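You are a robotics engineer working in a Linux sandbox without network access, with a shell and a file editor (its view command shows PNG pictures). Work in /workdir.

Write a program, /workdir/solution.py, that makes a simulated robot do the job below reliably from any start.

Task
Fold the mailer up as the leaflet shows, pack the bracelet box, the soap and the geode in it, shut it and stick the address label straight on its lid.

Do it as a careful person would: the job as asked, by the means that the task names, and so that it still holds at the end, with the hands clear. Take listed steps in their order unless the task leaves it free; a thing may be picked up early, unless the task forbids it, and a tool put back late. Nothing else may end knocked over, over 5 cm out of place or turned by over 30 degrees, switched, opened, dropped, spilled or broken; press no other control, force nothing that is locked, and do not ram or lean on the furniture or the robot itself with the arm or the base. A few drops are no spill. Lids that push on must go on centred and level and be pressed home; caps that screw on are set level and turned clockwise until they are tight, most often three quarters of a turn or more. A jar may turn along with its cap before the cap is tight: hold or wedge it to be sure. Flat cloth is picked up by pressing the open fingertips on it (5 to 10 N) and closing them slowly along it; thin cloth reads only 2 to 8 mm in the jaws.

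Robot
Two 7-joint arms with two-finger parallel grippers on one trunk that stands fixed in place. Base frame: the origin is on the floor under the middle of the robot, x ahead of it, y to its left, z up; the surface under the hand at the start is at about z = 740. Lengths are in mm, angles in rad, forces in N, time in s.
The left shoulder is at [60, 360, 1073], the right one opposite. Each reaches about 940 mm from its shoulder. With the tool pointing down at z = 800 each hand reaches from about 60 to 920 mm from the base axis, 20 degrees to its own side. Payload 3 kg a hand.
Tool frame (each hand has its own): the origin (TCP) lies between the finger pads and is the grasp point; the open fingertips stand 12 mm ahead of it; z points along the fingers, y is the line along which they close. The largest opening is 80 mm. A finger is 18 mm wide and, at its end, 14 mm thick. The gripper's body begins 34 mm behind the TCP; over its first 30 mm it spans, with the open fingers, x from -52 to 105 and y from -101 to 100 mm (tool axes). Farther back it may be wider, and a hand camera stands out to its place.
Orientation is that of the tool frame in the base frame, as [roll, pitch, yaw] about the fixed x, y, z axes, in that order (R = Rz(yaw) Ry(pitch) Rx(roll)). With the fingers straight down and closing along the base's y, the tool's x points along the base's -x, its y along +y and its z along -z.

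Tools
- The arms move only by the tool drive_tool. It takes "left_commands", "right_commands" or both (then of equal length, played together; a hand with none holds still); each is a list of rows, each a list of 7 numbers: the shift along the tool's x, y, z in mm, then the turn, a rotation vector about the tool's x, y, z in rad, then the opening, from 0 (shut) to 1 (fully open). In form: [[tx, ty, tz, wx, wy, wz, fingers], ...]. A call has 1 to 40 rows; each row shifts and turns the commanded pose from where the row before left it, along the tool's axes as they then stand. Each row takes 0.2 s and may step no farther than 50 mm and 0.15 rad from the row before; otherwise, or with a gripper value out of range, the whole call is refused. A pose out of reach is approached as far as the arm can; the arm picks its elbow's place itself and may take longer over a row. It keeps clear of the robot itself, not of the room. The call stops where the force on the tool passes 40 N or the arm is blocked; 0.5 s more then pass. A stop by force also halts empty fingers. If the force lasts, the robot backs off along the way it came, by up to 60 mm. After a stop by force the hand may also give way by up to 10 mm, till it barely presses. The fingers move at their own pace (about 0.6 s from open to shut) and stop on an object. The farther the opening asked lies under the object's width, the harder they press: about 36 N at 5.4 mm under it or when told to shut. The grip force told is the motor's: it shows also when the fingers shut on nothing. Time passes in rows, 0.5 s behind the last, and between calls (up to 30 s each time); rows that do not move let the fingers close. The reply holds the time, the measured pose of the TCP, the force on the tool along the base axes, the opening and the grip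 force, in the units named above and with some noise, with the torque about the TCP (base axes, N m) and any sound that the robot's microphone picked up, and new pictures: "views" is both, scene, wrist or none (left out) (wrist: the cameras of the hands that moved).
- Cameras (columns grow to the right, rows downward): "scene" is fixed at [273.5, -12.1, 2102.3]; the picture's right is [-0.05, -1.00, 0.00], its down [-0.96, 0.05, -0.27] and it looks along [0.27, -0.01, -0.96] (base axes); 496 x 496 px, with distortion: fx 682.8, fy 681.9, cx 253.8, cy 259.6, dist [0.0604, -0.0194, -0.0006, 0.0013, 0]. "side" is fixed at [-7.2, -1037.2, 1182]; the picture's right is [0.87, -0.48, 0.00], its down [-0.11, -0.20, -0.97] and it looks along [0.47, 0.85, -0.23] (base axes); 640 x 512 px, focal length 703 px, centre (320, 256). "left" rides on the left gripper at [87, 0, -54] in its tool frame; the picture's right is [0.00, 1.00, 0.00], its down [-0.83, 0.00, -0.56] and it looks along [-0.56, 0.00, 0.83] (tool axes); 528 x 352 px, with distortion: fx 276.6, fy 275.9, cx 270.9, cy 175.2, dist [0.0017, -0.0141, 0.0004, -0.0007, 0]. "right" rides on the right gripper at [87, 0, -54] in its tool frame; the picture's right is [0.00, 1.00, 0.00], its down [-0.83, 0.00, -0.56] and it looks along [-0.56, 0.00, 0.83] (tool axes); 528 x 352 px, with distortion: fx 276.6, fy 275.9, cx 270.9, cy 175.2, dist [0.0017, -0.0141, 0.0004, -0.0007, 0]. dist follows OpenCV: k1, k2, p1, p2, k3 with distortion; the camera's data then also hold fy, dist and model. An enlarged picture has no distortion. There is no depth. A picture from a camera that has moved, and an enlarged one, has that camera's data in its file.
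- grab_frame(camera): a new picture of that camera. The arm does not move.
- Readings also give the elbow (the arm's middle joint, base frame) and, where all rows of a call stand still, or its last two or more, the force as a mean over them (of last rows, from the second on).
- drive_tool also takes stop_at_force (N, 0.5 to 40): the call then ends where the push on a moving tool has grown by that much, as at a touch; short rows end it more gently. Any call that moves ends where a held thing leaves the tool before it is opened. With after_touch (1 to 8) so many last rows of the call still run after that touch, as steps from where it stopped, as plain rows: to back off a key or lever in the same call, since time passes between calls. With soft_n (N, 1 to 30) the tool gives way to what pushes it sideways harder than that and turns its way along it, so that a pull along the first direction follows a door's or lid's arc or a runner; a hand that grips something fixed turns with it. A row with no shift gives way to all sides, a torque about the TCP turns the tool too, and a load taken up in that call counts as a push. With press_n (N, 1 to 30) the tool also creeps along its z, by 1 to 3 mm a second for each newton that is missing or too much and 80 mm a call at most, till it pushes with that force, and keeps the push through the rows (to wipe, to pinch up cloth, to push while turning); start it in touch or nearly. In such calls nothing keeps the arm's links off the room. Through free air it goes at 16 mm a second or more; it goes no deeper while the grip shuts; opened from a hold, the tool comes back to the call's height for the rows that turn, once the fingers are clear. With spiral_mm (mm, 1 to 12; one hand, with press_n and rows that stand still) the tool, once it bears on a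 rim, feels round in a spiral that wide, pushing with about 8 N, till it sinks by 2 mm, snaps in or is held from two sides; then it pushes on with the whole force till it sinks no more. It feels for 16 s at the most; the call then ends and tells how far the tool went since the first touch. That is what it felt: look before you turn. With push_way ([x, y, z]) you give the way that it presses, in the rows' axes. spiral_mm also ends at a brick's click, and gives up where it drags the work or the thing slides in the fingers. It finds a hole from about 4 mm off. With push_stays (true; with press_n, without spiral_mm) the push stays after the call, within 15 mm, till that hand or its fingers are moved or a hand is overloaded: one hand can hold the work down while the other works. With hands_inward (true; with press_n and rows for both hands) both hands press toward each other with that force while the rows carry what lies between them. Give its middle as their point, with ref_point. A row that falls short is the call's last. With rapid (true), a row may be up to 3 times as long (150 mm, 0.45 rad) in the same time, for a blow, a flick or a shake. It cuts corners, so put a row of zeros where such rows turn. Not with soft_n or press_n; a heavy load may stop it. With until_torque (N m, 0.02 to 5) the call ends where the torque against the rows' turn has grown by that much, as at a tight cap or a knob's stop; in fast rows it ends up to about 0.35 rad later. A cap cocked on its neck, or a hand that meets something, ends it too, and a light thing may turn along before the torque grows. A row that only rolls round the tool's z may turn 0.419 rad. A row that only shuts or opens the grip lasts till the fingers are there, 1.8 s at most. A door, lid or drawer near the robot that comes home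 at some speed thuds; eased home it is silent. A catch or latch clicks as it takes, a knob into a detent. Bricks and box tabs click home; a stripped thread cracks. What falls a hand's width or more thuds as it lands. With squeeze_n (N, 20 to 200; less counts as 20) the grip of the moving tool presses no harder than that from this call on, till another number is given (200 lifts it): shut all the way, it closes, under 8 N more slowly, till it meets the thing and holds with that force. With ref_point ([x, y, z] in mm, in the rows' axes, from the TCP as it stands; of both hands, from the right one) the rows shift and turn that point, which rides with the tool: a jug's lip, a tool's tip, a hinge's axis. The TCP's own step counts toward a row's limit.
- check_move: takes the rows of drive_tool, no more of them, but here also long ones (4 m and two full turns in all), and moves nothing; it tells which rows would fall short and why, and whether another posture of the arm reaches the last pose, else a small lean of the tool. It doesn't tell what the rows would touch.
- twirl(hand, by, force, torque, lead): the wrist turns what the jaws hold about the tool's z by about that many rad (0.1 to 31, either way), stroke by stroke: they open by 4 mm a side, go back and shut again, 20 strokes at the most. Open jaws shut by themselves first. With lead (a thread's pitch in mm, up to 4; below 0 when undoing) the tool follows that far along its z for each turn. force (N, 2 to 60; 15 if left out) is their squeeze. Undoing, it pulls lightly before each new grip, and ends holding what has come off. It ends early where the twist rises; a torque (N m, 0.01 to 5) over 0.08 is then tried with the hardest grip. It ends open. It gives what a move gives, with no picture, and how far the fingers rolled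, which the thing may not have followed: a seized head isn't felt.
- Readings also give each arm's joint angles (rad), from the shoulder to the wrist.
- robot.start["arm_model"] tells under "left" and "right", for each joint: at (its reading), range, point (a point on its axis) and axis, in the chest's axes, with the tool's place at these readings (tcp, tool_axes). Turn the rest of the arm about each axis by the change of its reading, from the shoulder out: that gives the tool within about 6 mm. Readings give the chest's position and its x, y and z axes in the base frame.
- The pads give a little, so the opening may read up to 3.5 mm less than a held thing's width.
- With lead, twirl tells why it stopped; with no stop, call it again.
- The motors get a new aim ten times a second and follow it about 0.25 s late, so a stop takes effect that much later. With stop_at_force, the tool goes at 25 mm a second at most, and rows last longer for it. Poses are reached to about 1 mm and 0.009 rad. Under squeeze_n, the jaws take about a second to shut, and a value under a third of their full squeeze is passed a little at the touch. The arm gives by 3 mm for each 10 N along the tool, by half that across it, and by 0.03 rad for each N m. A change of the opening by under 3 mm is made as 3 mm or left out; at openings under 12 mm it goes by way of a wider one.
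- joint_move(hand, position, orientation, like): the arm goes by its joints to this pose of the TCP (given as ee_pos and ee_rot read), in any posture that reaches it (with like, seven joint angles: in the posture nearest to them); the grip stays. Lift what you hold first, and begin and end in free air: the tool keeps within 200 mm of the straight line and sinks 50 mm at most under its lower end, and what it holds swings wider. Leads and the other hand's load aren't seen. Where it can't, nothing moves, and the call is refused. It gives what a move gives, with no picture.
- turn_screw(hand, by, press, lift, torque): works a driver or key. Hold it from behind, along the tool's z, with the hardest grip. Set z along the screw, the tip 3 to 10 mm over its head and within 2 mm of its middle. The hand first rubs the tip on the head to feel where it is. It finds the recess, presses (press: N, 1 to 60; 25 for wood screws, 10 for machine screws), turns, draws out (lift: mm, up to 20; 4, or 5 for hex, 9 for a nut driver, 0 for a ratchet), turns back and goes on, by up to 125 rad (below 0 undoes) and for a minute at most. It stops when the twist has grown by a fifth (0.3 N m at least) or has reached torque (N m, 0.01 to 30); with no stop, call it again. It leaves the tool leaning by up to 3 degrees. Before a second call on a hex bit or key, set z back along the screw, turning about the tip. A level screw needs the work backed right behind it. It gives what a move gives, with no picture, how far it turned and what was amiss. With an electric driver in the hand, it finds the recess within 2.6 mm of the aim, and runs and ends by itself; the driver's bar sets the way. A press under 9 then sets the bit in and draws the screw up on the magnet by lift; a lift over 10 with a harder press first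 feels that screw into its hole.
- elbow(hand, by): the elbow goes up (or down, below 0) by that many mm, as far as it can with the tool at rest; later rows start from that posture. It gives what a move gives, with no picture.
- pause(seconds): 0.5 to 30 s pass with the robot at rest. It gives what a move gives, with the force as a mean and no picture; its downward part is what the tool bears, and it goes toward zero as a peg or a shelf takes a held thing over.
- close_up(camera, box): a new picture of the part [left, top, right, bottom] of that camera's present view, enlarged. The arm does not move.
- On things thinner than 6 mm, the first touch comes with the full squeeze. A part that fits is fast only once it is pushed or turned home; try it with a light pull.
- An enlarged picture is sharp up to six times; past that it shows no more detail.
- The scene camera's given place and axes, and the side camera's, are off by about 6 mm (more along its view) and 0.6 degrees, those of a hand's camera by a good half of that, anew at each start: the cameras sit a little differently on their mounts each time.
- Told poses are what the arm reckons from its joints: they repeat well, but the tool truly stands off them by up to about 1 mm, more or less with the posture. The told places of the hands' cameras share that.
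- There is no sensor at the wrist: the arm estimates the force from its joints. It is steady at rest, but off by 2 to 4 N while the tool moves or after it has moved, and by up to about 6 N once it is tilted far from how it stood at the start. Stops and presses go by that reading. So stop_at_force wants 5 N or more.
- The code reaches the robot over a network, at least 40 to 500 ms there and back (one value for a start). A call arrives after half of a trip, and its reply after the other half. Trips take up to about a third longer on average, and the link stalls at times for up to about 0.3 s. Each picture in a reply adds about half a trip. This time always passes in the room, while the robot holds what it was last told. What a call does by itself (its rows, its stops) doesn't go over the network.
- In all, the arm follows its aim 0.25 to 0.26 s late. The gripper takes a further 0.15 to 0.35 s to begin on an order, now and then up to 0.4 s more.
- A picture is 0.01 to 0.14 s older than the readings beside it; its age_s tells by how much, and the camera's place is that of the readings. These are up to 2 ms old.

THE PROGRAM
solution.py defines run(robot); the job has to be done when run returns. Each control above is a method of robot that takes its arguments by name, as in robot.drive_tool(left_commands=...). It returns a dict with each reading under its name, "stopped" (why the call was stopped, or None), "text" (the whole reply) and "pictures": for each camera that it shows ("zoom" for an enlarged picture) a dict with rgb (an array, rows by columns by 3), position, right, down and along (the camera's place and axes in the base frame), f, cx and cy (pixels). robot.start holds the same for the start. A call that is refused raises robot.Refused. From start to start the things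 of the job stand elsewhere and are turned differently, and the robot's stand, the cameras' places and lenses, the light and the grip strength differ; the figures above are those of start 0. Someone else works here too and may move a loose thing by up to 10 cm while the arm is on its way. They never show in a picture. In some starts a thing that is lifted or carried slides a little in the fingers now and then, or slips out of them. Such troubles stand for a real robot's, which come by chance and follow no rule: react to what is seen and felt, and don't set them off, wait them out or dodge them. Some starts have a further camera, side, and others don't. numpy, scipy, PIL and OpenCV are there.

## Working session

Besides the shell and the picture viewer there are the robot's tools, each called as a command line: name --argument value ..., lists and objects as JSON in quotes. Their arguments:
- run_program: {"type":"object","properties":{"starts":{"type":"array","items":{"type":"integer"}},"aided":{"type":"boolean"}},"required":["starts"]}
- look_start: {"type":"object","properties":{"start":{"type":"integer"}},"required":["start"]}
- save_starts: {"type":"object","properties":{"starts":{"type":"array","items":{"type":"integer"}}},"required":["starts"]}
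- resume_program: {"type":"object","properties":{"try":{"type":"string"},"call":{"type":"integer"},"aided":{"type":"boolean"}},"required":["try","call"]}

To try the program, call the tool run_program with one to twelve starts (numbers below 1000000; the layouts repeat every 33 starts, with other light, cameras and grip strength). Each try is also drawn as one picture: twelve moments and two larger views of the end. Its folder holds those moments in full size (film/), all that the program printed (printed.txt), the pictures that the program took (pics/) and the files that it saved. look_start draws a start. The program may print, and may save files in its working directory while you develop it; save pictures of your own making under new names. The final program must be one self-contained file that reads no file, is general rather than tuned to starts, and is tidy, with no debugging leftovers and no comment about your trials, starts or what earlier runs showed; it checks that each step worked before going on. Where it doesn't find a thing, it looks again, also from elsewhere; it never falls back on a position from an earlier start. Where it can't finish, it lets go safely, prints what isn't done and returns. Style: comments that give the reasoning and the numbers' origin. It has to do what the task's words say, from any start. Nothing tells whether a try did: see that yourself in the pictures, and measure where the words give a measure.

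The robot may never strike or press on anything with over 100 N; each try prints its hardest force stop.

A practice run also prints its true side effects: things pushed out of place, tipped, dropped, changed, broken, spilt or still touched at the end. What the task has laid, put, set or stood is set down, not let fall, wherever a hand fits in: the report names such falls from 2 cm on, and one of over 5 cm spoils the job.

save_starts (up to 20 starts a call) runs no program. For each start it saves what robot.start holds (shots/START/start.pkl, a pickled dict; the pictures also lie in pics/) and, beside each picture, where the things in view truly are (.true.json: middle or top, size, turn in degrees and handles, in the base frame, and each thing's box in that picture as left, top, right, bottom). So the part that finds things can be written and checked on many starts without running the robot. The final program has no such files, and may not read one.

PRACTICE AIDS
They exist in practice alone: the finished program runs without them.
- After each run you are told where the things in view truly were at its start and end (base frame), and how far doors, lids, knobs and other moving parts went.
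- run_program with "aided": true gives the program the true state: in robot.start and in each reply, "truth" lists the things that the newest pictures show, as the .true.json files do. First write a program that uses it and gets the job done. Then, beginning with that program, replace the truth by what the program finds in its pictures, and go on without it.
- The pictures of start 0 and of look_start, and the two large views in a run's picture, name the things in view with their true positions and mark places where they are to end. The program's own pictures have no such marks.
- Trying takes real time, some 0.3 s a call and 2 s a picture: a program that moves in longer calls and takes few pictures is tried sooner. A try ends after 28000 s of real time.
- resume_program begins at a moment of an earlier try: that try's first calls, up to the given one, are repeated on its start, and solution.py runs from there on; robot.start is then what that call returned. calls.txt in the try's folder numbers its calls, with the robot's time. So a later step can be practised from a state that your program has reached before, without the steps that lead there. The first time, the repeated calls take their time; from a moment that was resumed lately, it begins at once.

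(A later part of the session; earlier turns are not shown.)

View /tmp/ends123.png

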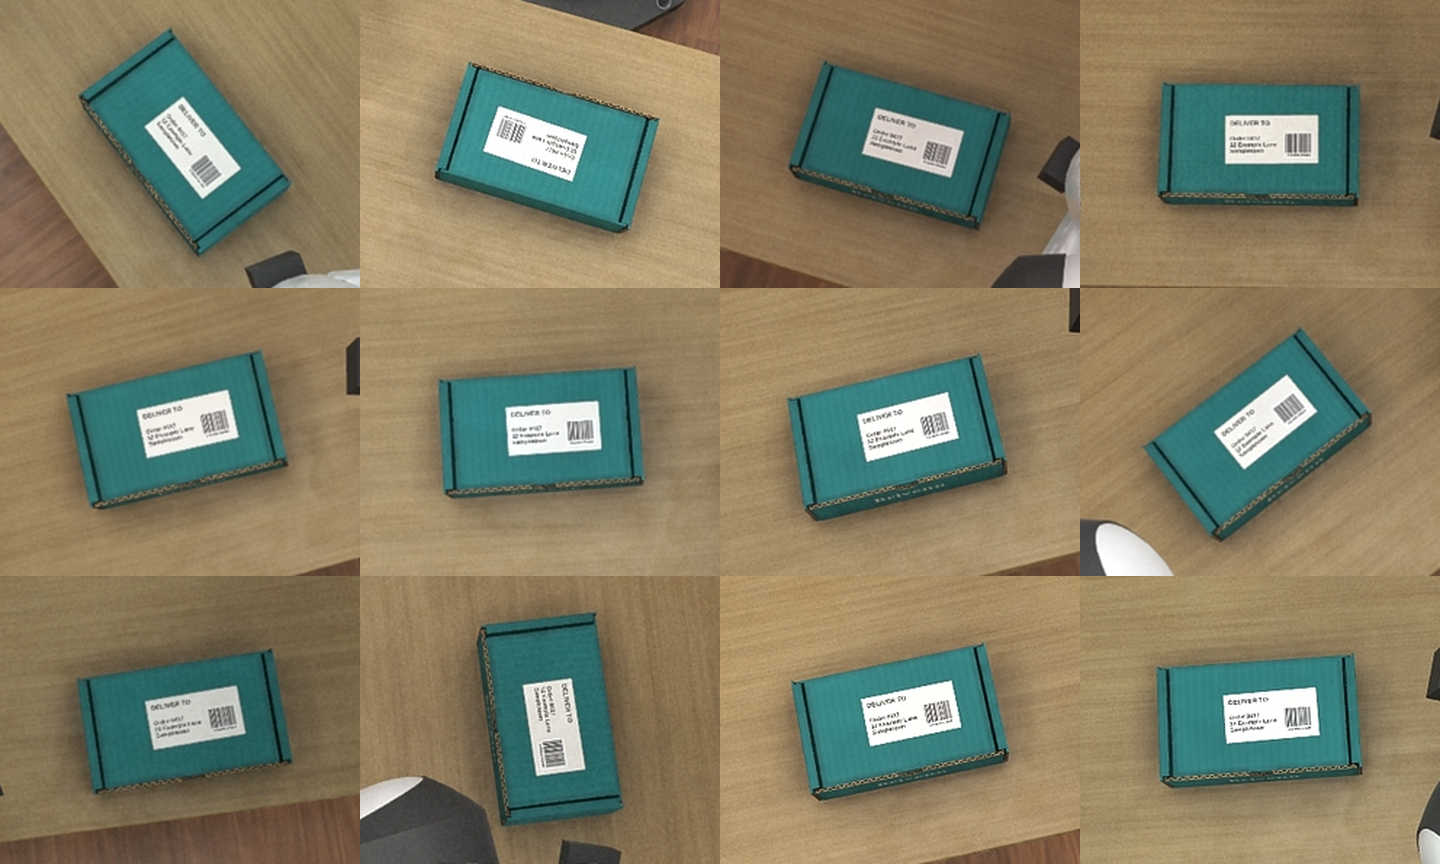

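```bash
cd /workdir && cat src/a_geometry.py && python3 - <<'EOF'
import ast,re
src=open('/workdir/solution.py').read()
t=ast.parse(src)
names=set()
for n in ast.walk(t):
    if isinstance(n,(ast.FunctionDef,ast.ClassDef)): names.add(n.name)
for n in t.body:
    if isinstance(n,ast.Assign):
        for x in ast.walk(n.targets[0]):
            if isinstance(x,ast.Name): names.add(x.id)
    if isinstance(n,(ast.Import,ast.ImportFrom)):
        for a in n.names: names.add((a.asname or a.name).split('.')[0])
print('unused:',[n for n in sorted(names) if len(re.findall(r'\b'+n+r'\b',src))<2])
print('longest line',max(map(len,src.splitlines())))
for k,l in enumerate(src.splitlines(),1):
    if re.search(r'\b(trial|start \d|earlier run|tried|debug|TODO|FIXME|practice|aided|truth)\b',l,re.I): print(k,l)
EOF
```

```text
"""Folds a flat mailer, packs three goods in it, shuts it and sticks the address label on.

Lengths are in mm and angles in degrees. The mailer's frame has its origin on the table under
the middle of the base, u toward the right wall, v toward the lid and z up.

The mailer is followed by fitting a hinged model of it to its outline in the pictures. Each step
looks, acts, looks again and is repeated if the model does not show what the step was for.
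"""
import re
from contextlib import suppress
from itertools import islice

import cv2
import numpy as np
from scipy import ndimage
from scipy.spatial.transform import Rotation

HANDS = ('left', 'right')
HAND_ON = {-1: 'left', 1: 'right'}      # the hand on the -u and the +u side, lid away from the robot
OUTWARD = {'left': 1, 'right': -1}      # each hand's own side along the robot's y
SHOULDER = {'left': np.array([60., 360.]), 'right': np.array([60., -360.])}
TABLE = 740.                            # as told; the hands feel for it where a millimetre matters


class Trouble(Exception):
    """A step did not go as it should."""


class NoWay(Trouble):
    """A hand can't get to a place through free air."""


class Knock(Trouble):
    """The robot stopped a move because a hand met something."""


class Jolt(Knock):
    """The hand that stood still was stopped: card that jerks under a pressing fingertip passes for a blow."""

    def __init__(self, row):
        super().__init__('the holding hand was jolted')
        self.row = row


# ---------------------------------------------------------------- poses

def sin(a):
    return np.sin(np.radians(a))


def cos(a):
    return np.cos(np.radians(a))


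def unit(a):
    return np.array([cos(a), sin(a)])


def bearing(d):
    return np.degrees(np.arctan2(d[1], d[0]))


def wrap(a, low=-180., span=360.):
    return (a - low) % span + low


def ramp(a, *knots):
    """Piecewise linear function of a through the points x0, y0, x1, y1, ..."""
    return float(np.interp(a, knots[0::2], knots[1::2]))


def rotation(vector):
    return cv2.Rodrigues(np.radians(np.asarray(vector, float)))[0]


def pose(p, R=np.eye(3)):
    M = np.eye(4)
    M[:3, :3], M[:3, 3] = R, p
    return M


def flat(x, y, yaw, z=TABLE):
    return pose([x, y, z], rotation([0, 0, yaw]))


def apply(M, points):
    return np.asarray(points, float) @ M[:3, :3].T + M[:3, 3]


def moved(M, shift):
    return pose(M[:3, 3] + shift, M[:3, :3])


def raised(M, dz):
    return moved(M, [0, 0, dz])


def down(camera, lean_to=0., lean=0.):
    """A hand that points down, its camera toward the bearing `camera`, its top leant toward `lean_to`."""
    return rotation(lean * np.array([-sin(lean_to), cos(lean_to), 0])) @ rotation([0, 0, camera]) @ np.diag([1., -1, -1])


def tip(p, R, x=0., y=0.):
    """The tool pose that puts the point (x, y) of the fingertips' end plane at p."""
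    return pose(np.asarray(p, float) - R @ [x, y, 12], R)


def finger_edge(p, R, toward, opening):
    """The tool pose that puts the outer bottom edge of the finger facing `toward` at p."""
    return tip(p, R, y=np.sign(R[:2, 1] @ toward) * (opening / 2 + 14))


def hand_balls(opening):
    """The hand as balls (x, y, z, radius) in the tool frame, sized from pictures of it."""
    balls = [(0, s * (opening / 2 + y), z, r) for s in (1, -1) for y, z, r in ((7, 3, 9), (10, -10, 9), (16, -25, 11))]
    balls += [(0, y, -54, 21) for y in np.linspace(-80, 80, 9)] + [(0, y, -82, 27) for y in np.linspace(-75, 75, 7)]
    balls += [(92, 0, -67, 19), (70, 0, -82, 9), (50, 0, -95, 9), (-40, 0, -65, 17), (-40, 0, -82, 17)]
    balls += [(3, -55, -135, 30), (0, 0, -135, 46), (0, 0, -170, 46), (0, 0, -205, 54), (0, 0, -245, 54)]
    return np.array(balls, float)


def box_distance(frame, half, points):
    q = np.abs((points - frame[:3, 3]) @ frame[:3, :3]) - half
    return np.linalg.norm(np.maximum(q, 0), axis=-1) + np.minimum(q.max(-1), 0)


# ---------------------------------------------------------------- the mailer's model

CARD = 3.
SIDE = {-1: 'left ', 1: 'right '}


def cut_blank():
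    """name: (parent, point on the crease, way out from the crease, outline), measured on the flat blank."""
    def both(half):
        return half + [(-u, v) for u, v in half[::-1]]
    panels = {
        'base': (None, None, None, both([(93, -54), (93, 54)])),
        'front': ('base', (0, -54), (0, -1), both([(90.5, -111.5), (90.5, -54)])),
        'back': ('base', (0, 54), (0, 1), both([(90.5, 54), (90.5, 111.5)])),
        'lid': ('back', (0, 111.5), (0, 1), both([(82.5, 111.5), (82.5, 215.5)])),
        'tuck': ('lid', (0, 215.5), (0, 1), both([(77, 215.5), (77, 245), (75.5, 253), (71, 260), (63, 265.2), (53, 266.8)]))}
    ear = [(90, 56.8), (135.2, 56.8), (139.2, 61), (139.2, 93.5), (114.3, 107.7), (90, 109.3)]
    wing = [(81.3, 114), (89.7, 115.2), (97.7, 118.8), (105.4, 124.5), (114.5, 134), (123.5, 146.5), (130.4, 158.5),
            (130.4, 191.5), (81.3, 209.2)]
    for s, side in SIDE.items():
        for name, parent, outline in (
                ('back ear', 'back', ear), ('front ear', 'front', [(u, -v) for u, v in ear]), ('wing', 'lid', wing),
                ('outer', 'base', [(93, -55.3), (151, -55.3), (151, 55.3), (93, 55.3)]),
                ('top', side + 'outer', [(151, -51.2), (158, -51), (158, 51), (151, 51.2)]),
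                ('inner', side + 'top', [(158, -51), (213.2, -47.9), (213.2, 47.9), (158, 51)])):
            panels[side + name] = (parent, (s * outline[0][0], 0), (s, 0), [(s * u, v) for u, v in outline])
    return panels


PANELS = cut_blank()
OUTLINE = {name: np.c_[panel[3], np.full(len(panel[3]), CARD / 2)] for name, panel in PANELS.items()}


def rim_samples(name):
    """Points along a panel's rim, with the rim's outward normal and whether the rim is a crease there."""
    corners = OUTLINE[name]
    creases = [(point, way) for other, (parent, point, way, _) in PANELS.items() if parent and name in (other, parent)]
    rows = []
    for a, b in zip(corners, np.roll(corners, -1, 0)):
        length = np.linalg.norm(b - a)
        normal = np.cross(b - a, [0, 0, 1]) / length
        normal *= np.sign(normal @ (a - corners.mean(0)))
        crease = any(abs(normal[:2] @ way) > .99 and abs((a[:2] - point) @ way) < 1.5 for point, way in creases)
        count = int(length // 6)
        rows += [[*(a + (b - a) * (i + .5) / count), *normal, crease] for i in range(count)]
    return np.array(rows)


RIM = {name: rim_samples(name) for name in PANELS}
BLANK_POINTS = np.vstack([rim[::3, :3] for rim in RIM.values()])


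def frame_of(state):
    """A mailer's state is a dict of x, y, yaw and the fold angle of each panel that is not flat."""
    return flat(state['x'], state['y'], state['yaw'])


def panel_frames(state):
    frames = {'base': frame_of(state)}
    for name, (parent, point, way, _) in PANELS.items():
        if parent:
            frames[name] = frames[parent]
            if state.get(name):
                R = rotation(np.array([way[1], -way[0], 0]) * state[name])
                hinge = np.array([*point, CARD / 2])
                frames[name] = frames[parent] @ pose(hinge - R @ hinge, R)
    return frames


def mailer_gaps(state, points):
    """Distances from the nearest panel, each taken as the box round its outline."""
    return np.minimum.reduce([
        box_distance(frame @ pose((OUTLINE[name].max(0) + OUTLINE[name].min(0)) / 2), np.ptp(OUTLINE[name], axis=0) / 2 + [0, 0, CARD / 2], points)
        for name, frame in panel_frames(state).items()])


def middle_of(state):
    points = np.vstack([apply(frame, OUTLINE[name]) for name, frame in panel_frames(state).items()])
    return (points.max(0) + points.min(0)) / 2


unused: []
longest line 154
```

```bash
cd /workdir && sed -n 268,635p src/e_steps.py
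```

```text
            self.seek_good(name)
        if self.lies_well(name, room.goods[name]):
            del room.goods[name]
            return True
        palm = room.goods[name][:3, 3] + [0, 0, 9 + PALM]
        if mailer_gaps(room.mailer, palm) < HAND_ROOM and not self.in_box(room.goods[name]):
            self.move_box(place_aside(room, palm))      # the good has fallen beside the box, whose walls would stop the hand
        self.take(name, True)
        self.look(['right'])
        M = self.frame()
        # Each comes down 4 mm nearer the front than it is to lie, clear of the wall or good behind it.
        path = [M @ tip([u, v - back, z], down(-90, -90, PACKING_LEAN)) for back in (4 * lengthwise, 0)]
        arms.travel({'left': raised(path[0], 70)})
        self.put(path, 13)              # the soap, the lowest of the goods, is 18 mm high
        if name == 'bracelet box':
            # With a finger on its left it could not be set near the wall, so it is pushed there.
            beside, there = (M @ tip([middle + GOODS[name][0] / 2 + 14, v, 17.5], down(-90)) for middle in (u + 7, -45))
            arms.travel({'left': raised(beside, 60)}, {'left': 0.})
            arms.move({'left': beside}, 5, stop_at_force=TOUCH)
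            arms.move({'left': there}, 4)
            arms.move({'left': [moved(there, 5 * M[:3, 0]), raised(there, 60)]})
        arms.travel({'left': M @ tip([u, v + 25, 200], down(-90))}, {'left': 80.})
        good = measure_good(self.view('left'), name, apply(M, [u, v, 0])[:2], TABLE + CARD)
        if good is None:
            raise Trouble(f'the {name} is not seen in the box')
        if not self.lies_well(name, good):
            room.goods[name] = good
        return name not in room.goods

    # ------------------------------------------------------------ the flat blank

    def slide_blank(self, attempt):
        """Slides the blank between the two hands until its lid lies to the left.

        Only so can the arms reach under the front wall and the lid, each from its own side."""
        room, arms = self.room, self.arms
        for _ in range(5):
            if self.is_at(self.places['walls'], 10, 4):
                return True
            pair, stop = plan_slides(room, room.mailer, self.places['walls'])[0]
            M = self.frame()
            apart = {hand: M @ P for hand, P in squeezing(pair, -9).items()}
            arms.travel({hand: raised(P, 28) for hand, P in apart.items()}, SQUEEZE_JAWS)
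            higher = arms.feel({hand: apart[hand] for hand, point in zip(apart, pair) if apply(M, [*point, 0])[0] > room.edge + 15})
            if max(higher.values(), default=0) > 2.2:
                raise Trouble('a finger came down on the card')

            def squeeze(frames, push, z=1.1):
                return {hand: [raised(frame @ P, z + higher.get(hand, .5)) for frame in frames]
                        for hand, P in squeezing(pair, push).items()}
            arms.move(squeeze([M], -9))
            arms.move(squeeze([M], 2.5), 3)                 # about 4 N from each side
            frames = between(room.mailer, stop, int(abs(wrap(stop['yaw'] - room.mailer['yaw'])) / 3) + 2)
            self.expect(stop)
            arms.move(squeeze(frames, 2.5), 12)
            arms.move(squeeze(frames[-1:], -7), 4)
            arms.move(squeeze(frames[-1:], -7, 28))
            self.look()
        return False

    # ------------------------------------------------------------ front and back wall

    def hold(self, hand, place, depth, opening=80., pull=0., elbow=0.):
        """Presses the mailer on the table with about 2.3 N for each mm of depth, and pulls along v with 2 N for each mm.

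        The table's friction bears only 9 N, so the pull takes up half of the push that is to come."""
        self.arms.travel({hand: raised(place, 28)}, {hand: opening}, elbow)
        self.arms.land({hand: place}, depth)
        if pull:
            self.arms.move({hand: moved(self.arms.aim[hand], pull * self.frame()[:3, 1])}, 1.5)

    def ease(self, hand, dz):
        """Aims a hand that presses at where it stands, `dz` higher."""
        self.arms.move({hand: raised(moved(self.arms.aim[hand], self.arms.give(hand)), dz)}, 4)

    def let_go(self, hand):
        self.ease(hand, 1)
        self.arms.move({hand: raised(self.arms.aim[hand], 26)})

    def lift_edge(self, hand, crease, way, length, attempt):
        """No finger gets under flat card. So one presses on the cut edge and carries it up by friction,
        along the panel's own arc, to 46 degrees. The panel then stays some 20 degrees up."""
        arms, M = self.arms, self.frame()

        def at(angle, push):
            return M @ at_edge(crease, way, length, angle, push)
        arms.travel({hand: raised(at(0, -7), 28)}, {hand: 80.})
        M = raised(M, arms.feel({hand: raised(at(0, -7), -.6)})[hand] - .2)
        arms.move({hand: at(0, -7)})
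        outward = way * M[:3, 1]
        for push in (3.5, 5, 6.5):
            arms.move({hand: at(0, push)}, 1.5)
            if arms.give(hand) @ outward > 1.5:
                break
        M = moved(M, outward * (arms.give(hand) @ outward - push))      # the edge is where the finger stopped
        push = min(4.2 + .5 * attempt, 5.2)                            # 9 N or more
        arms.move({hand: [at(angle, push) for angle in (0, 3, 7, 12, 18, 24, 30, 36, 41, 46 + 2 * attempt)]})
        arms.pause(2)
        arms.move({hand: [at(38, push), at(30, push), at(28, -10), raised(at(28, -14), 20)]})

    def fold_front(self, attempt):
        arms, M = self.arms, self.frame()
        self.hold('left', M @ holding(10, 1, 23), 11, pull=-2, elbow=ELBOWS_OUT)
        if self.angle('front') < 14:
            self.lift_edge('right', -54, -1, WALL_LENGTH, attempt)
            self.expect({'front': 20.})
            self.look(['right'], held=True)
        if self.angle('front') >= 14:
            first = max(16.5, self.angle('front') - 10)
            arms.travel({'right': raised(M @ under_front(first, 26, 8, 74), 15)}, {'right': 80.}, ELBOWS_OUT)
            arms.move({'right': [M @ under_front(first, 26, 8, length) for length in (72, 58.5)]}, 5)
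            self.expect({'front': 81.})
            arms.move({'right': [M @ under_front(angle, ramp(angle, 20, 26, 60, 35, 130, 40), ramp(angle, 20, 8, 140, 12))
                                 for angle in np.linspace(first + 6, 140, 17)]})
            arms.pause(5)
            arms.move({'right': [M @ under_front(angle, 35, 10) for angle in (130, 115, 100, 85, 70)] + [M @ under_front(62, 35, 0, 80)]})
        self.let_go('left')
        self.look()
        return self.angle('front') > 72

    def curl_tuck(self, attempt):
        """Raises the far end of the lid so that fingers get under it on their way to the back wall."""
        self.hold('right', self.frame() @ holding(155, -1, 22), 12, pull=2)
        self.lift_edge('left', 215.5, 1, TUCK_LENGTH, attempt)
        self.expect({'tuck': 23.})
        self.let_go('right')
        self.look()
        return self.angle('tuck') > 16

    def fold_back(self, attempt):
        """Lifts the lid until the back wall's crease has taken a set, then pushes on the back wall itself.

        A finger that slides across a crease catches in it, so it lets go and starts again in between."""
        arms, M = self.arms, self.frame()

        def push(*points):
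            arms.move({'left': [M @ under_back(*point) for point in points]}, 12)
        self.hold('right', M @ holding(-28, -1, 18), 12, pull=2, elbow=ELBOWS_OUT)
        if self.angle('back') < 33:
            if self.angle('back') < 12:
                arms.travel({'left': M @ underneath(287, 32, 1, 24)}, {'left': 80.}, ELBOWS_OUT)
                arms.move({'left': [M @ underneath(v, z, 1, 24) for v, z in ((276, 20), (273, 10), (260, 10))]}, 6)
            else:
                arms.travel({'left': M @ under_back(self.angle('back') - 6, 250)}, {'left': 80.}, ELBOWS_OUT)
            angles = [angle for angle in (5, 8, 12, 18, 24, *range(32, 89, 7)) if angle > self.angle('back') - 8]
            self.expect({'back': 42., 'lid': 0., 'tuck': 22.})
            push(*((angle, ramp(angle, 5, 205, 12, 198, 30, 189, 60, 182)) for angle in angles))
            arms.pause(4)
            push(*((angle, 182) for angle in (78, 66, 54, 42, 32)), (26, 240))
            self.look(['left'], held=True)
        if self.angle('back') >= 33:
            nose = WALL_LENGTH * unit(self.angle('back')) + LID_LENGTH * unit(self.angle('back') + self.angle('lid'))
            first = min(bearing(nose) - 9, 45)
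            arms.travel({'left': M @ under_back(first, 235)}, {'left': 80.}, ELBOWS_OUT)
            self.expect({'back': 74., 'lid': -22., 'tuck': 22.})
            push(*((angle, 125) for angle in np.linspace(first, 82, 8)), (84, 100, 45), (84, 72, 45), (92, 62, 45),
                 (100, 54, 45), (108, 52, 45), (116, 51, 45), (124, 50, 45), (131, 49, 42), (136, 48, 40))
            arms.pause(5)
            push(*((angle, 48, 42) for angle in (128, 115, 100, 85, 70)), (50, 70, 42), (30, 125), (22, 230))
        self.let_go('right')
        self.look()
        return self.angle('back') > 62 and self.angle('front') > 70

    def move_box(self, goal):
        """Takes the front wall as a handle and draws the box to a place, its lid away from the robot."""
        arms, start = self.arms, self.room.mailer
        if self.is_at(goal, 25, 8):
            return True
        handle = tip([25, -54, 43], down(180))       # card that covers the whole pad may cling to it when it is let go
        hand = 'left' if start['y'] > 200 else 'right'
        aside = ramp(max(start['y'], goal['y']), 150, -4, 270, 20) if hand == 'right' else -4       # the right arm has to pass the left one
        arms.travel({opposite(hand): rest_pose(opposite(hand), aside), hand: raised(self.frame() @ handle, 50)}, {hand: 60.})
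        arms.move({hand: self.frame() @ handle}, 8)
        arms.grip(hand, 0., squeeze_n=20)
        if arms.opening(hand) < 1:
            raise Trouble('the front wall is not in the jaws')
        self.expect(goal)
        turns = np.linspace(start['yaw'], goal['yaw'], int(abs(start['yaw'] - goal['yaw']) / 3) + 2)
        arms.move({hand: [flat(goal['x'], goal['y'], yaw) @ handle for yaw in turns]}, 12)
        arms.grip(hand, 60.)
        arms.move({hand: raised(arms.aim[hand], 50)})
        self.look()
        return self.is_at(goal, 25, 8)

    # ------------------------------------------------------------ ears and side walls

    def hold_flap(self, s):
        self.hold(HAND_ON[s], self.frame() @ tip([s * 178, 0, CARD], down(90 - 90 * s)), 12)

    def fold_ears(self, s):
        """One hand holds the far side flap down, the other folds the two ears in."""
        self.hold_flap(-s)
        for name, fold in ((SIDE[s] + 'back ear', self.push_back_ear), (SIDE[s] + 'front ear', self.turn_front_ear)):
            if name not in self.creased or self.angle(name) < 72:
                fold(s, name)
                self.look([HAND_ON[s]])
        self.let_go(HAND_ON[-s])
        return min(self.angle(SIDE[s] + name) for name in EARS.values()) > 72

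    def push_back_ear(self, s, name):
        arms, M, hand = self.arms, self.frame(), HAND_ON[s]
        first = max(0., self.angle(name) - 15)
        start = M @ behind_ear(s, first, 16)
        arms.travel({hand: moved(start, s * 25 * M[:3, 0])}, {hand: 0.})
        arms.move({hand: start})
        self.expect({name: 82.})
        arms.move({hand: [M @ behind_ear(s, angle) for angle in np.linspace(first, 140, 11)]})
        arms.pause(5)
        self.creased.add(name)
        arms.move({hand: [M @ behind_ear(s, angle) for angle in (125, 110, 95, 80, 65)]})
        arms.move({hand: moved(arms.aim[hand], s * 40 * M[:3, 0] + [0, 0, 60])})

    def turn_front_ear(self, s, name):
        """A push on a front ear would fold its wall instead, so it is pinched and turned about its crease.

        This ear hardly shows in the outline, so the jaws tell where it is: they catch it up to 45 degrees off their aim."""
        arms, M, hand = self.arms, self.frame(), HAND_ON[s]
        first = np.clip(self.angle(name), 0, 70)
        arms.travel({hand: raised(M @ astride_ear(s, first), 40)}, {hand: 70.})
        arms.move({hand: M @ astride_ear(s, first)}, 8)
        arms.grip(hand, 0., squeeze_n=20)
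        if arms.opening(hand) < 1:
            self.room.mailer[name] = 85. * (first < 35)
            raise Trouble(f'the {name} is not in the jaws')
        self.room.mailer[name] = 85.
        arms.move({hand: [M @ astride_ear(s, angle) for angle in np.linspace(first, 144, 14)]})
        arms.pause(5)
        if arms.opening(hand) < 1:
            raise Trouble(f'the {name} slid out of the jaws')
        self.creased.add(name)
        arms.move({hand: [M @ astride_ear(s, angle) for angle in (130, 115, 100, 88)]})
        arms.grip(hand, 30.)
        arms.move({hand: raised(arms.aim[hand], 45)})

    def raise_flaps(self, attempt):
        """Lifts both side flaps by their tips at once, so that the two pushes cancel.

        The first lift only curls the tips up; the second takes them with the fingers' flat sides."""
        arms, M = self.arms, self.frame()
        shift = dict.fromkeys(HANDS, np.zeros(3))

        def both(points, step=10.):
            arms.move({HAND_ON[s]: [moved(M @ beside_flap(s, *point), shift[HAND_ON[s]]) for point in points] for s in SIDE}, step)

        def by_edge(angle, push):
            return 93 + (120.2 - push) * cos(angle) + .9 * sin(angle), 1.5 + (120.2 - push) * sin(angle) - .9 * cos(angle)

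        def by_side(angle):
            return (93 + ramp(angle, 2, 117.2, 15, 115.8, 40, 116.6, 90, 118) * cos(angle) + 1.5 * sin(angle),
                    118 * sin(angle) - ramp(angle, 2, 3.5, 40, 4, 70, 4.5))
        arms.travel({HAND_ON[s]: M @ beside_flap(s, 222, 28) for s in SIDE}, dict.fromkeys(HANDS, 80.))
        higher = arms.feel({HAND_ON[s]: M @ beside_flap(s, 222, 0) for s in SIDE})
        shift = {hand: np.array([0, 0, higher[hand] - .2]) for hand in HANDS}
        both([by_edge(0, -8)])
        both([by_edge(0, 3)], 2)
        for s in SIDE:                  # the tips are where the fingers stopped
            give = arms.give(HAND_ON[s]) @ M[:3, 0] * s
            shift[HAND_ON[s]] += s * M[:3, 0] * np.clip(give - 3 - .5 * attempt, -2.5, 1.5)
        self.expect({SIDE[s] + name: angle for s in SIDE for name, angle in (('outer', 33.), ('top', 10.), ('inner', 4.))})
        both([by_edge(angle, 3) for angle in (0, 2, 5, 9, 14, 19)])
        arms.pause(1)
        both([by_edge(14, 3), by_edge(9, 3), by_edge(6, -8), (222, 8)])
        both([(222, 1)], 1.5)
        both([(210.2, 1)], 2)
        both([by_side(angle) for angle in (4, 7, 11, 15, 20, 25, 30, 36, 42, 48, 54, 61, 68, 75)], 15)
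        arms.pause(3)
        both([by_side(angle) for angle in (65, 55, 45, 38)] + [(215, 62), (230, 80)], 15)
        self.look()
        return all(self.flap_height(s) > 50 for s in SIDE)

    def flap_height(self, s):
        return past_flap_tip(*(self.angle(SIDE[s] + name) for name in FLAP), 0, 0)[1]

    def draw_ears(self, s):
        """Presses a fingertip on the top corner of each ear on one side and draws the two together.

        That stands front and back wall square, which they don't by themselves, and holds the box."""
        arms, M, hand = self.arms, self.frame(), HAND_ON[s]
        frames = panel_frames({**self.room.mailer, 'x': 0., 'y': 0., 'yaw': 0.})
        back, front = (apply(frames[SIDE[s] + name], [s * EAR_CORNER[0], t * EAR_CORNER[1], CARD / 2]) for t, name in EARS.items())
        u, v, z = (back + front) / 2 - [0, 0, TABLE]
        start = np.array([v, z, np.clip(back[1] - front[1] - 14, 44, 80)])
        square = np.array([0, 55, 44])                  # the corners of square walls lie 55 high and 59 apart
        self.hold(hand, M @ on_side(s, abs(u), v, z), 5, start[2], elbow=ROLLING_ELBOWS)
        pressed = arms.aim[hand][:3, 3] - (M @ on_side(s, abs(u), v, z))[:3, 3]
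        for share in (.25, .5, .75, 1):
            v, z, opening = start + share * (square - start)
            arms.move({hand: moved(M @ on_side(s, abs(u), v, z), (1 + share) * pressed)}, 1.5, {hand: opening})
        self.expect({'front': 86., 'back': 86.})

    def roll_over(self, s, v):
        """Stands a side wall up and folds its inner wall down over the ears, ending with the jaws astride both."""
        arms, M, hand = self.arms, self.frame(), HAND_ON[s]
        folds = [self.angle(SIDE[s] + name) for name in FLAP]

        def flap(*folds, lean=20):
            return M @ beside_flap(s, *past_flap_tip(*folds, lean), lean, v=v)
        if sum(folds[1:]) < 70:
            # Under a low flap the hand leans less, or its outer finger would meet the table.
            entry = flap(folds[0] - 6, *folds[1:], 18, lean=ramp(self.flap_height(s), 35, 0, 65, 15))
            arms.travel({hand: moved(entry, s * 30 * M[:3, 0])}, elbows=ROLLING_ELBOWS)
            arms.move({hand: entry})
            arms.move({hand: [flap(*point) for point in (
                (35, 10, 4, 18), (45, 13, 5, 18), (53, 16, 6, 18), (60, 18, 6, 18), (68, 20, 7, 17), (75, 22, 7, 17), (83, 24, 8, 16),
                (90, 26, 8, 16), (91, 33, 10, 15), (91, 42, 13, 15), (91, 47, 15, 14), (91, 53, 20, 14)) if point[0] > folds[0]]}, 12)
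        else:                           # it was rolled before and has sprung open
            over = M @ beside_flap(s, 48, 70, 24, v=v)
            arms.travel({hand: over @ pose([0, 0, -60])}, elbows=ROLLING_ELBOWS)
            arms.move({hand: over}, 6)
        self.expect_wall(s)
        # As the jaws narrow, the outer finger comes in beside the wall and the inner one folds the flap down.
        for opening in (60., 48., 38.):
            arms.move({hand: M @ beside_flap(s, 48, 70, 24, opening, v)}, 5, {hand: opening})
        if arms.opening(hand) > 45:
            raise Trouble(f'the {SIDE[s]}flap is wedged between the fingers')
        arms.move({hand: [M @ beside_flap(s, u, z, lean, 38, v) for u, z, lean in ((45, 55, 12), (44, 40, 0), (44, 18, 0))]}, 4)

    def expect_wall(self, s):
        names = [SIDE[s] + name for name in FLAP]
        self.expect(dict.fromkeys(names, 90.))
        self.others.append({**self.room.mailer, **dict(zip(names, (52., 46., 58.)))})       # rolled and sprung open

    def roll_side(self, s):
        """One hand holds the box; the other rolls a side wall and presses its tabs into their slots."""
        arms, M, hand, v = self.arms, self.frame(), HAND_ON[s], -8

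        def astride(u, z):
            return M @ tip([s * u, v, z], down(-90))
        self.stand_by(**{hand: SIDE_VIEW})
        second = self.side_stands(-s)
        if second:
            self.hold(opposite(hand), M @ on_side(-s, 89, -28, WALL_TOP), 10, 0., elbow=ROLLING_ELBOWS)
        else:
            self.draw_ears(-s)          # the wall's top only passes the ears of square walls
        if self.side_stands(s):         # from an earlier try; not being home, it may have sprung open meanwhile
            self.expect_wall(s)
            self.look([hand], held=True)
        if self.side_stands(s):
            arms.travel({hand: astride(80, 95)}, {hand: 50.}, ROLLING_ELBOWS)
            self.expect_wall(s)
            arms.move({hand: astride(80, 18)}, 4, stop_at_force=TOUCH)
        else:
            self.roll_over(s, v)
        self.ease(opposite(hand), 3 if second else -1.5)        # the jaws centre the box, which would jolt a hand that pressed on it
        arms.move({hand: astride(84, 18)}, 8, {hand: 26.})
        palm, home = astride(89.5, WALL_TOP - PALM), False
        for _ in range(5):
            # The tabs scrape over the base on their way to the slots. That takes a firm squeeze, or several.
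            arms.move({hand: astride(89.5, 18)}, 8, {hand: 0.}, squeeze_n=75)
            arms.pause(.5)
            if arms.opening(hand) < 11:         # outer wall, ear and inner wall are 10 mm together
                arms.grip(hand, 0., squeeze_n=20)
                arms.land({hand: palm}, 9)      # the fingers drag the tabs into the slots' mouths ...
                arms.grip(hand, 13.5)
                arms.move({hand: raised(arms.aim[hand], -2)}, 1)        # ... and the palm presses them home
                home = arms.pose(hand)[2, 3] - palm[2, 3] < SEATED
                arms.move({hand: astride(89.5, 18)}, 4)
            if home:
                break
            arms.grip(hand, 26.)
        arms.grip(hand, 80.)                # wide, or a wall that springs open would be lifted along
        arms.move({hand: astride(89.5, 95)})
        self.let_go(opposite(hand))
        self.look()
        if home and self.angle(SIDE[s] + 'outer') > 83:         # the outline hardly shows the inner wall, but it was felt
            self.room.mailer.update({SIDE[s] + name: 90. for name in FLAP})
        return home and self.side_stands(s)
```

run_program --starts '[133,134,136,137,139,140,142,143,145,146,148]'

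```text
start 133: the program ran to its end; ended at 1536 s after 777 calls; force stops 0; side effects: none; picture: runs/124_start133/film.png
truly, at the start (base frame, mm): mailer middle [531.0, 26.0, 741.0], turned -97.0 degrees; bracelet box middle [527.0, 279.0, 751.0], turned 149.0 degrees; mailer inside top [535.0, 26.0, 743.0], turned -97.0 degrees; soap middle [760.0, 242.0, 749.0], turned 47.0 degrees; geode middle [527.0, 407.0, 749.0], turned -61.0 degrees; address label middle [671.0, -230.0, 815.0], turned -121.0 degrees; mailer right front ear middle [436.0, -77.0, 741.0], turned to -0.0 degrees (shut 90.0, open 0.0); red candle middle [619.0, 604.0, 774.0], turned -90.0 degrees; mailer front wall middle [449.0, 36.0, 741.0], turned to -0.0 degrees (shut 90.0, open 0.0); candle cup middle [522.0, 606.0, 754.0], turned 90.0 degrees; mailer right outer wall middle [516.0, -96.0, 741.0], turned to 0.0 degrees (shut 90.0, open 0.0); mailer right wall top middle [513.0, -128.0, 741.0], turned to 0.0 degrees (shut 90.0, open 0.0); mailer right inner wall middle [509.0, -159.0, 741.0], turned to 0.0 degrees (shut 90.0, open 0.0); mailer left inner wall middle [553.0, 211.0, 741.0], turned to -0.0 degrees (shut 90.0, open 0.0); red candle middle [607.0, 666.0, 774.0], turned -90.0 degrees; mailer left wall top middle [549.0, 180.0, 742.0], turned to -0.0 degrees (shut 90.0, open 0.0)
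truly, at the end (base frame, mm): mailer middle [529.0, 94.0, 741.0], turned -88.0 degrees; bracelet box middle [530.0, 137.0, 752.0], turned 92.0 degrees; mailer inside top [533.0, 94.0, 743.0], turned -88.0 degrees; soap middle [560.0, 74.0, 752.0], turned 2.0 degrees; geode middle [513.0, 69.0, 761.0], turned 16.0 degrees; address label middle [530.0, 82.0, 799.0], turned -88.0 degrees; mailer left wall top middle [525.0, 184.0, 799.0], turned to 91.4 degrees (shut 90.0, open 0.0); mailer right wall top middle [533.0, 4.0, 800.0], turned to 88.5 degrees (shut 90.0, open 0.0); mailer left front ear middle [495.0, 182.0, 769.0], turned to 89.5 degrees (shut 90.0, open 0.0); mailer left lid wing middle [527.0, 176.0, 776.0], turned to 88.9 degrees (shut 90.0, open 0.0); mailer left outer wall middle [525.0, 187.0, 771.0], turned to 89.5 degrees (shut 90.0, open 0.0); mailer right front ear middle [502.0, 2.0, 769.0], turned to 89.5 degrees (shut 90.0, open 0.0); mailer right lid wing middle [533.0, 11.0, 776.0], turned to 88.9 degrees (shut 90.0, open 0.0); mailer left inner wall middle [526.0, 180.0, 771.0], turned to 87.9 degrees (shut 90.0, open 0.0); mailer right outer wall middle [533.0, 0.0, 771.0], turned to 89.5 degrees (shut 90.0, open 0.0); mailer right inner wall middle [533.0, 7.0, 771.0], turned to 90.8 degrees (shut 90.0, open 0.0)
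truly, parts that move: mailer right front ear turns from 90 (shut) to 0 (open) degrees: -0 at the start, -6.8 to 143.2 on the way, 89.5 at the end; mailer front wall turns from 90 (shut) to 0 (open) degrees: -0 at the start, -0 to 138.1 on the way, 89.4 at the end; mailer right outer wall turns from 90 (shut) to 0 (open) degrees: 0 at the start, 0 to 90.4 on the way, 89.5 at the end; mailer right wall top turns from 90 (shut) to 0 (open) degrees: 0 at the start, -0.3 to 98.2 on the way, 88.5 at the end; mailer right inner wall turns from 90 (shut) to 0 (open) degrees: 0 at the start, 0 to 108.1 on the way, 90.8 at the end; mailer left inner wall turns from 90 (shut) to 0 (open) degrees: -0 at the start, -0 to 106.9 on the way, 87.9 at the end; mailer left wall top turns from 90 (shut) to 0 (open) degrees: -0 at the start, -0.4 to 98.7 on the way, 91.4 at the end; mailer left front ear turns from 90 (shut) to 0 (open) degrees: -0 at the start, -6.8 to 142.8 on the way, 89.5 at the end
pack the bracelet box: the thing slipped out of the fingers
pack the geode: the thing slipped out of the fingers
Done: the mailer is folded, packed, shut and labelled.

start 134: the program ran to its end; ended at 1469 s after 711 calls; force stops 0; side effects: none; picture: runs/124_start134/film.png
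truly, at the start (base frame, mm): mailer middle [621.0, 59.0, 741.0], turned -60.0 degrees; bracelet box middle [623.0, 416.0, 749.0], turned -35.0 degrees; mailer inside top [624.0, 61.0, 743.0], turned -60.0 degrees; soap middle [863.0, 346.0, 749.0], turned 44.0 degrees; geode middle [730.0, 369.0, 749.0], turned -172.0 degrees; address label middle [732.0, -325.0, 815.0], turned -60.0 degrees; mailer right front ear middle [607.0, -80.0, 741.0], turned to -0.0 degrees (shut 90.0, open 0.0); mailer left inner wall middle [528.0, 221.0, 741.0], turned to 0.0 degrees (shut 90.0, open 0.0); mailer left wall top middle [544.0, 194.0, 741.0], turned to 0.0 degrees (shut 90.0, open 0.0); mailer left back ear middle [635.0, 198.0, 741.0], turned to 0.0 degrees (shut 90.0, open 0.0); mailer front wall middle [549.0, 18.0, 741.0], turned to 0.0 degrees (shut 90.0, open 0.0); mailer left lid wing middle [713.0, 231.0, 741.0], turned to 0.0 degrees (shut 90.0, open 0.0); mailer left outer wall middle [560.0, 166.0, 741.0], turned to -0.0 degrees (shut 90.0, open 0.0); mailer right outer wall middle [682.0, -47.0, 741.0], turned to -0.0 degrees (shut 90.0, open 0.0); mailer right wall top middle [698.0, -75.0, 741.0], turned to 0.0 degrees (shut 90.0, open 0.0); mailer right inner wall middle [714.0, -103.0, 741.0], turned to 0.0 degrees (shut 90.0, open 0.0)
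truly, at the end (base frame, mm): mailer middle [576.0, 13.0, 741.0], turned -90.0 degrees; bracelet box middle [578.0, 54.0, 752.0], turned -90.0 degrees; mailer inside top [580.0, 13.0, 743.0], turned -90.0 degrees; soap middle [603.0, -9.0, 752.0], turned 1.0 degrees; geode middle [555.0, -16.0, 752.0], turned -175.0 degrees; address label middle [577.0, 2.0, 799.0], turned -90.0 degrees; mailer left wall top middle [576.0, 104.0, 800.0], turned to 90.2 degrees (shut 90.0, open 0.0); mailer right wall top middle [577.0, -77.0, 800.0], turned to 88.2 degrees (shut 90.0, open 0.0); mailer right front ear middle [546.0, -77.0, 769.0], turned to 89.5 degrees (shut 90.0, open 0.0); mailer left front ear middle [545.0, 103.0, 769.0], turned to 89.5 degrees (shut 90.0, open 0.0); mailer left lid wing middle [576.0, 96.0, 776.0], turned to 88.9 degrees (shut 90.0, open 0.0); mailer right lid wing middle [578.0, -69.0, 776.0], turned to 88.9 degrees (shut 90.0, open 0.0); mailer left outer wall middle [576.0, 107.0, 771.0], turned to 89.5 degrees (shut 90.0, open 0.0); mailer right outer wall middle [577.0, -80.0, 771.0], turned to 89.5 degrees (shut 90.0, open 0.0); mailer left inner wall middle [576.0, 100.0, 771.0], turned to 89.1 degrees (shut 90.0, open 0.0); mailer right inner wall middle [577.0, -73.0, 771.0], turned to 91.0 degrees (shut 90.0, open 0.0)
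truly, parts that move: mailer right front ear turns from 90 (shut) to 0 (open) degrees: -0 at the start, -8.4 to 141.4 on the way, 89.5 at the end; mailer left inner wall turns from 90 (shut) to 0 (open) degrees: 0 at the start, 0 to 107.5 on the way, 89.1 at the end; mailer left wall top turns from 90 (shut) to 0 (open) degrees: 0 at the start, -0.3 to 98.2 on the way, 90.2 at the end; mailer left back ear turns from 90 (shut) to 0 (open) degrees: 0 at the start, 0 to 139.1 on the way, 89.5 at the end; mailer front wall turns from 90 (shut) to 0 (open) degrees: 0 at the start, 0 to 138.8 on the way, 89.4 at the end; mailer left lid wing turns from 90 (shut) to 0 (open) degrees: 0 at the start, -5.5 to 150.4 on the way, 88.9 at the end; mailer left outer wall turns from 90 (shut) to 0 (open) degrees: -0 at the start, -0.4 to 90.4 on the way, 89.5 at the end; mailer right outer wall turns from 90 (shut) to 0 (open) degrees: -0 at the start, -0.8 to 90.4 on the way, 89.5 at the end
Done: the mailer is folded, packed, shut and labelled.

start 136: the program ran to its end; ended at 1273 s after 751 calls; force stops 1, the hardest at 40 N; side effects: none; picture: runs/124_start136/film.png
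truly, at the start (base frame, mm): mailer middle [425.0, 66.0, 742.0], turned -63.0 degrees; bracelet box middle [429.0, 374.0, 749.0], turned -98.0 degrees; mailer inside top [429.0, 68.0, 743.0], turned -63.0 degrees; soap middle [588.0, 177.0, 752.0], turned -74.0 degrees; geode middle [702.0, 224.0, 749.0], turned 25.0 degrees; address label middle [394.0, -357.0, 815.0], turned -80.0 degrees; mailer right inner wall middle [511.0, -99.0, 742.0], turned to -0.0 degrees (shut 90.0, open 0.0); mailer right wall top middle [497.0, -71.0, 742.0], turned to -0.0 degrees (shut 90.0, open 0.0); mailer right outer wall middle [482.0, -43.0, 742.0], turned to -0.0 degrees (shut 90.0, open 0.0); label feeder middle [453.0, -347.0, 777.0], turned -80.0 degrees; mailer right front ear middle [405.0, -72.0, 742.0], turned to -0.0 degrees (shut 90.0, open 0.0); mailer right back ear middle [550.0, 3.0, 741.0], turned to 0.0 degrees (shut 90.0, open 0.0); mailer left lid wing middle [524.0, 234.0, 741.0], turned to 0.0 degrees (shut 90.0, open 0.0); red candle middle [419.0, 604.0, 774.0], turned -90.0 degrees; leaflet middle [810.0, -45.0, 873.0], turned -85.0 degrees; mailer left back ear middle [445.0, 205.0, 741.0], turned to 0.0 degrees (shut 90.0, open 0.0)
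truly, at the end (base frame, mm): mailer middle [511.0, 34.0, 741.0], turned -90.0 degrees; bracelet box middle [510.0, 79.0, 752.0], turned -90.0 degrees; mailer inside top [515.0, 34.0, 743.0], turned -90.0 degrees; soap middle [540.0, 14.0, 752.0], turned 180.0 degrees; geode middle [493.0, 11.0, 752.0], turned 3.0 degrees; address label middle [511.0, 23.0, 799.0], turned -89.0 degrees; mailer right wall top middle [510.0, -56.0, 800.0], turned to 88.9 degrees (shut 90.0, open 0.0); mailer left wall top middle [512.0, 124.0, 799.0], turned to 93.6 degrees (shut 90.0, open 0.0); mailer left front ear middle [481.0, 125.0, 769.0], turned to 89.5 degrees (shut 90.0, open 0.0); mailer right front ear middle [480.0, -56.0, 769.0], turned to 89.5 degrees (shut 90.0, open 0.0); mailer left lid wing middle [513.0, 117.0, 776.0], turned to 88.9 degrees (shut 90.0, open 0.0); mailer right lid wing middle [511.0, -48.0, 776.0], turned to 88.9 degrees (shut 90.0, open 0.0); mailer right outer wall middle [510.0, -59.0, 771.0], turned to 89.5 degrees (shut 90.0, open 0.0); mailer left outer wall middle [512.0, 128.0, 771.0], turned to 89.5 degrees (shut 90.0, open 0.0); mailer right inner wall middle [510.0, -52.0, 771.0], turned to 90.4 degrees (shut 90.0, open 0.0); mailer left inner wall middle [512.0, 121.0, 771.0], turned to 85.7 degrees (shut 90.0, open 0.0)
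truly, parts that move: mailer right inner wall turns from 90 (shut) to 0 (open) degrees: -0 at the start, -0 to 110.7 on the way, 90.4 at the end; mailer right wall top turns from 90 (shut) to 0 (open) degrees: -0 at the start, -0.3 to 98.9 on the way, 88.9 at the end; mailer right outer wall turns from 90 (shut) to 0 (open) degrees: -0 at the start, -0 to 90.4 on the way, 89.5 at the end; mailer right front ear turns from 90 (shut) to 0 (open) degrees: -0 at the start, -7.8 to 141 on the way, 89.5 at the end; mailer right back ear turns from 90 (shut) to 0 (open) degrees: 0 at the start, 0 to 141.4 on the way, 89.5 at the end; mailer left lid wing turns from 90 (shut) to 0 (open) degrees: 0 at the start, -5.4 to 150.1 on the way, 88.9 at the end; mailer left back ear turns from 90 (shut) to 0 (open) degrees: 0 at the start, 0 to 143.1 on the way, 89.5 at the end; mailer left inner wall turns from 90 (shut) to 0 (open) degrees: 0 at the start, 0 to 107.5 on the way, 85.7 at the end
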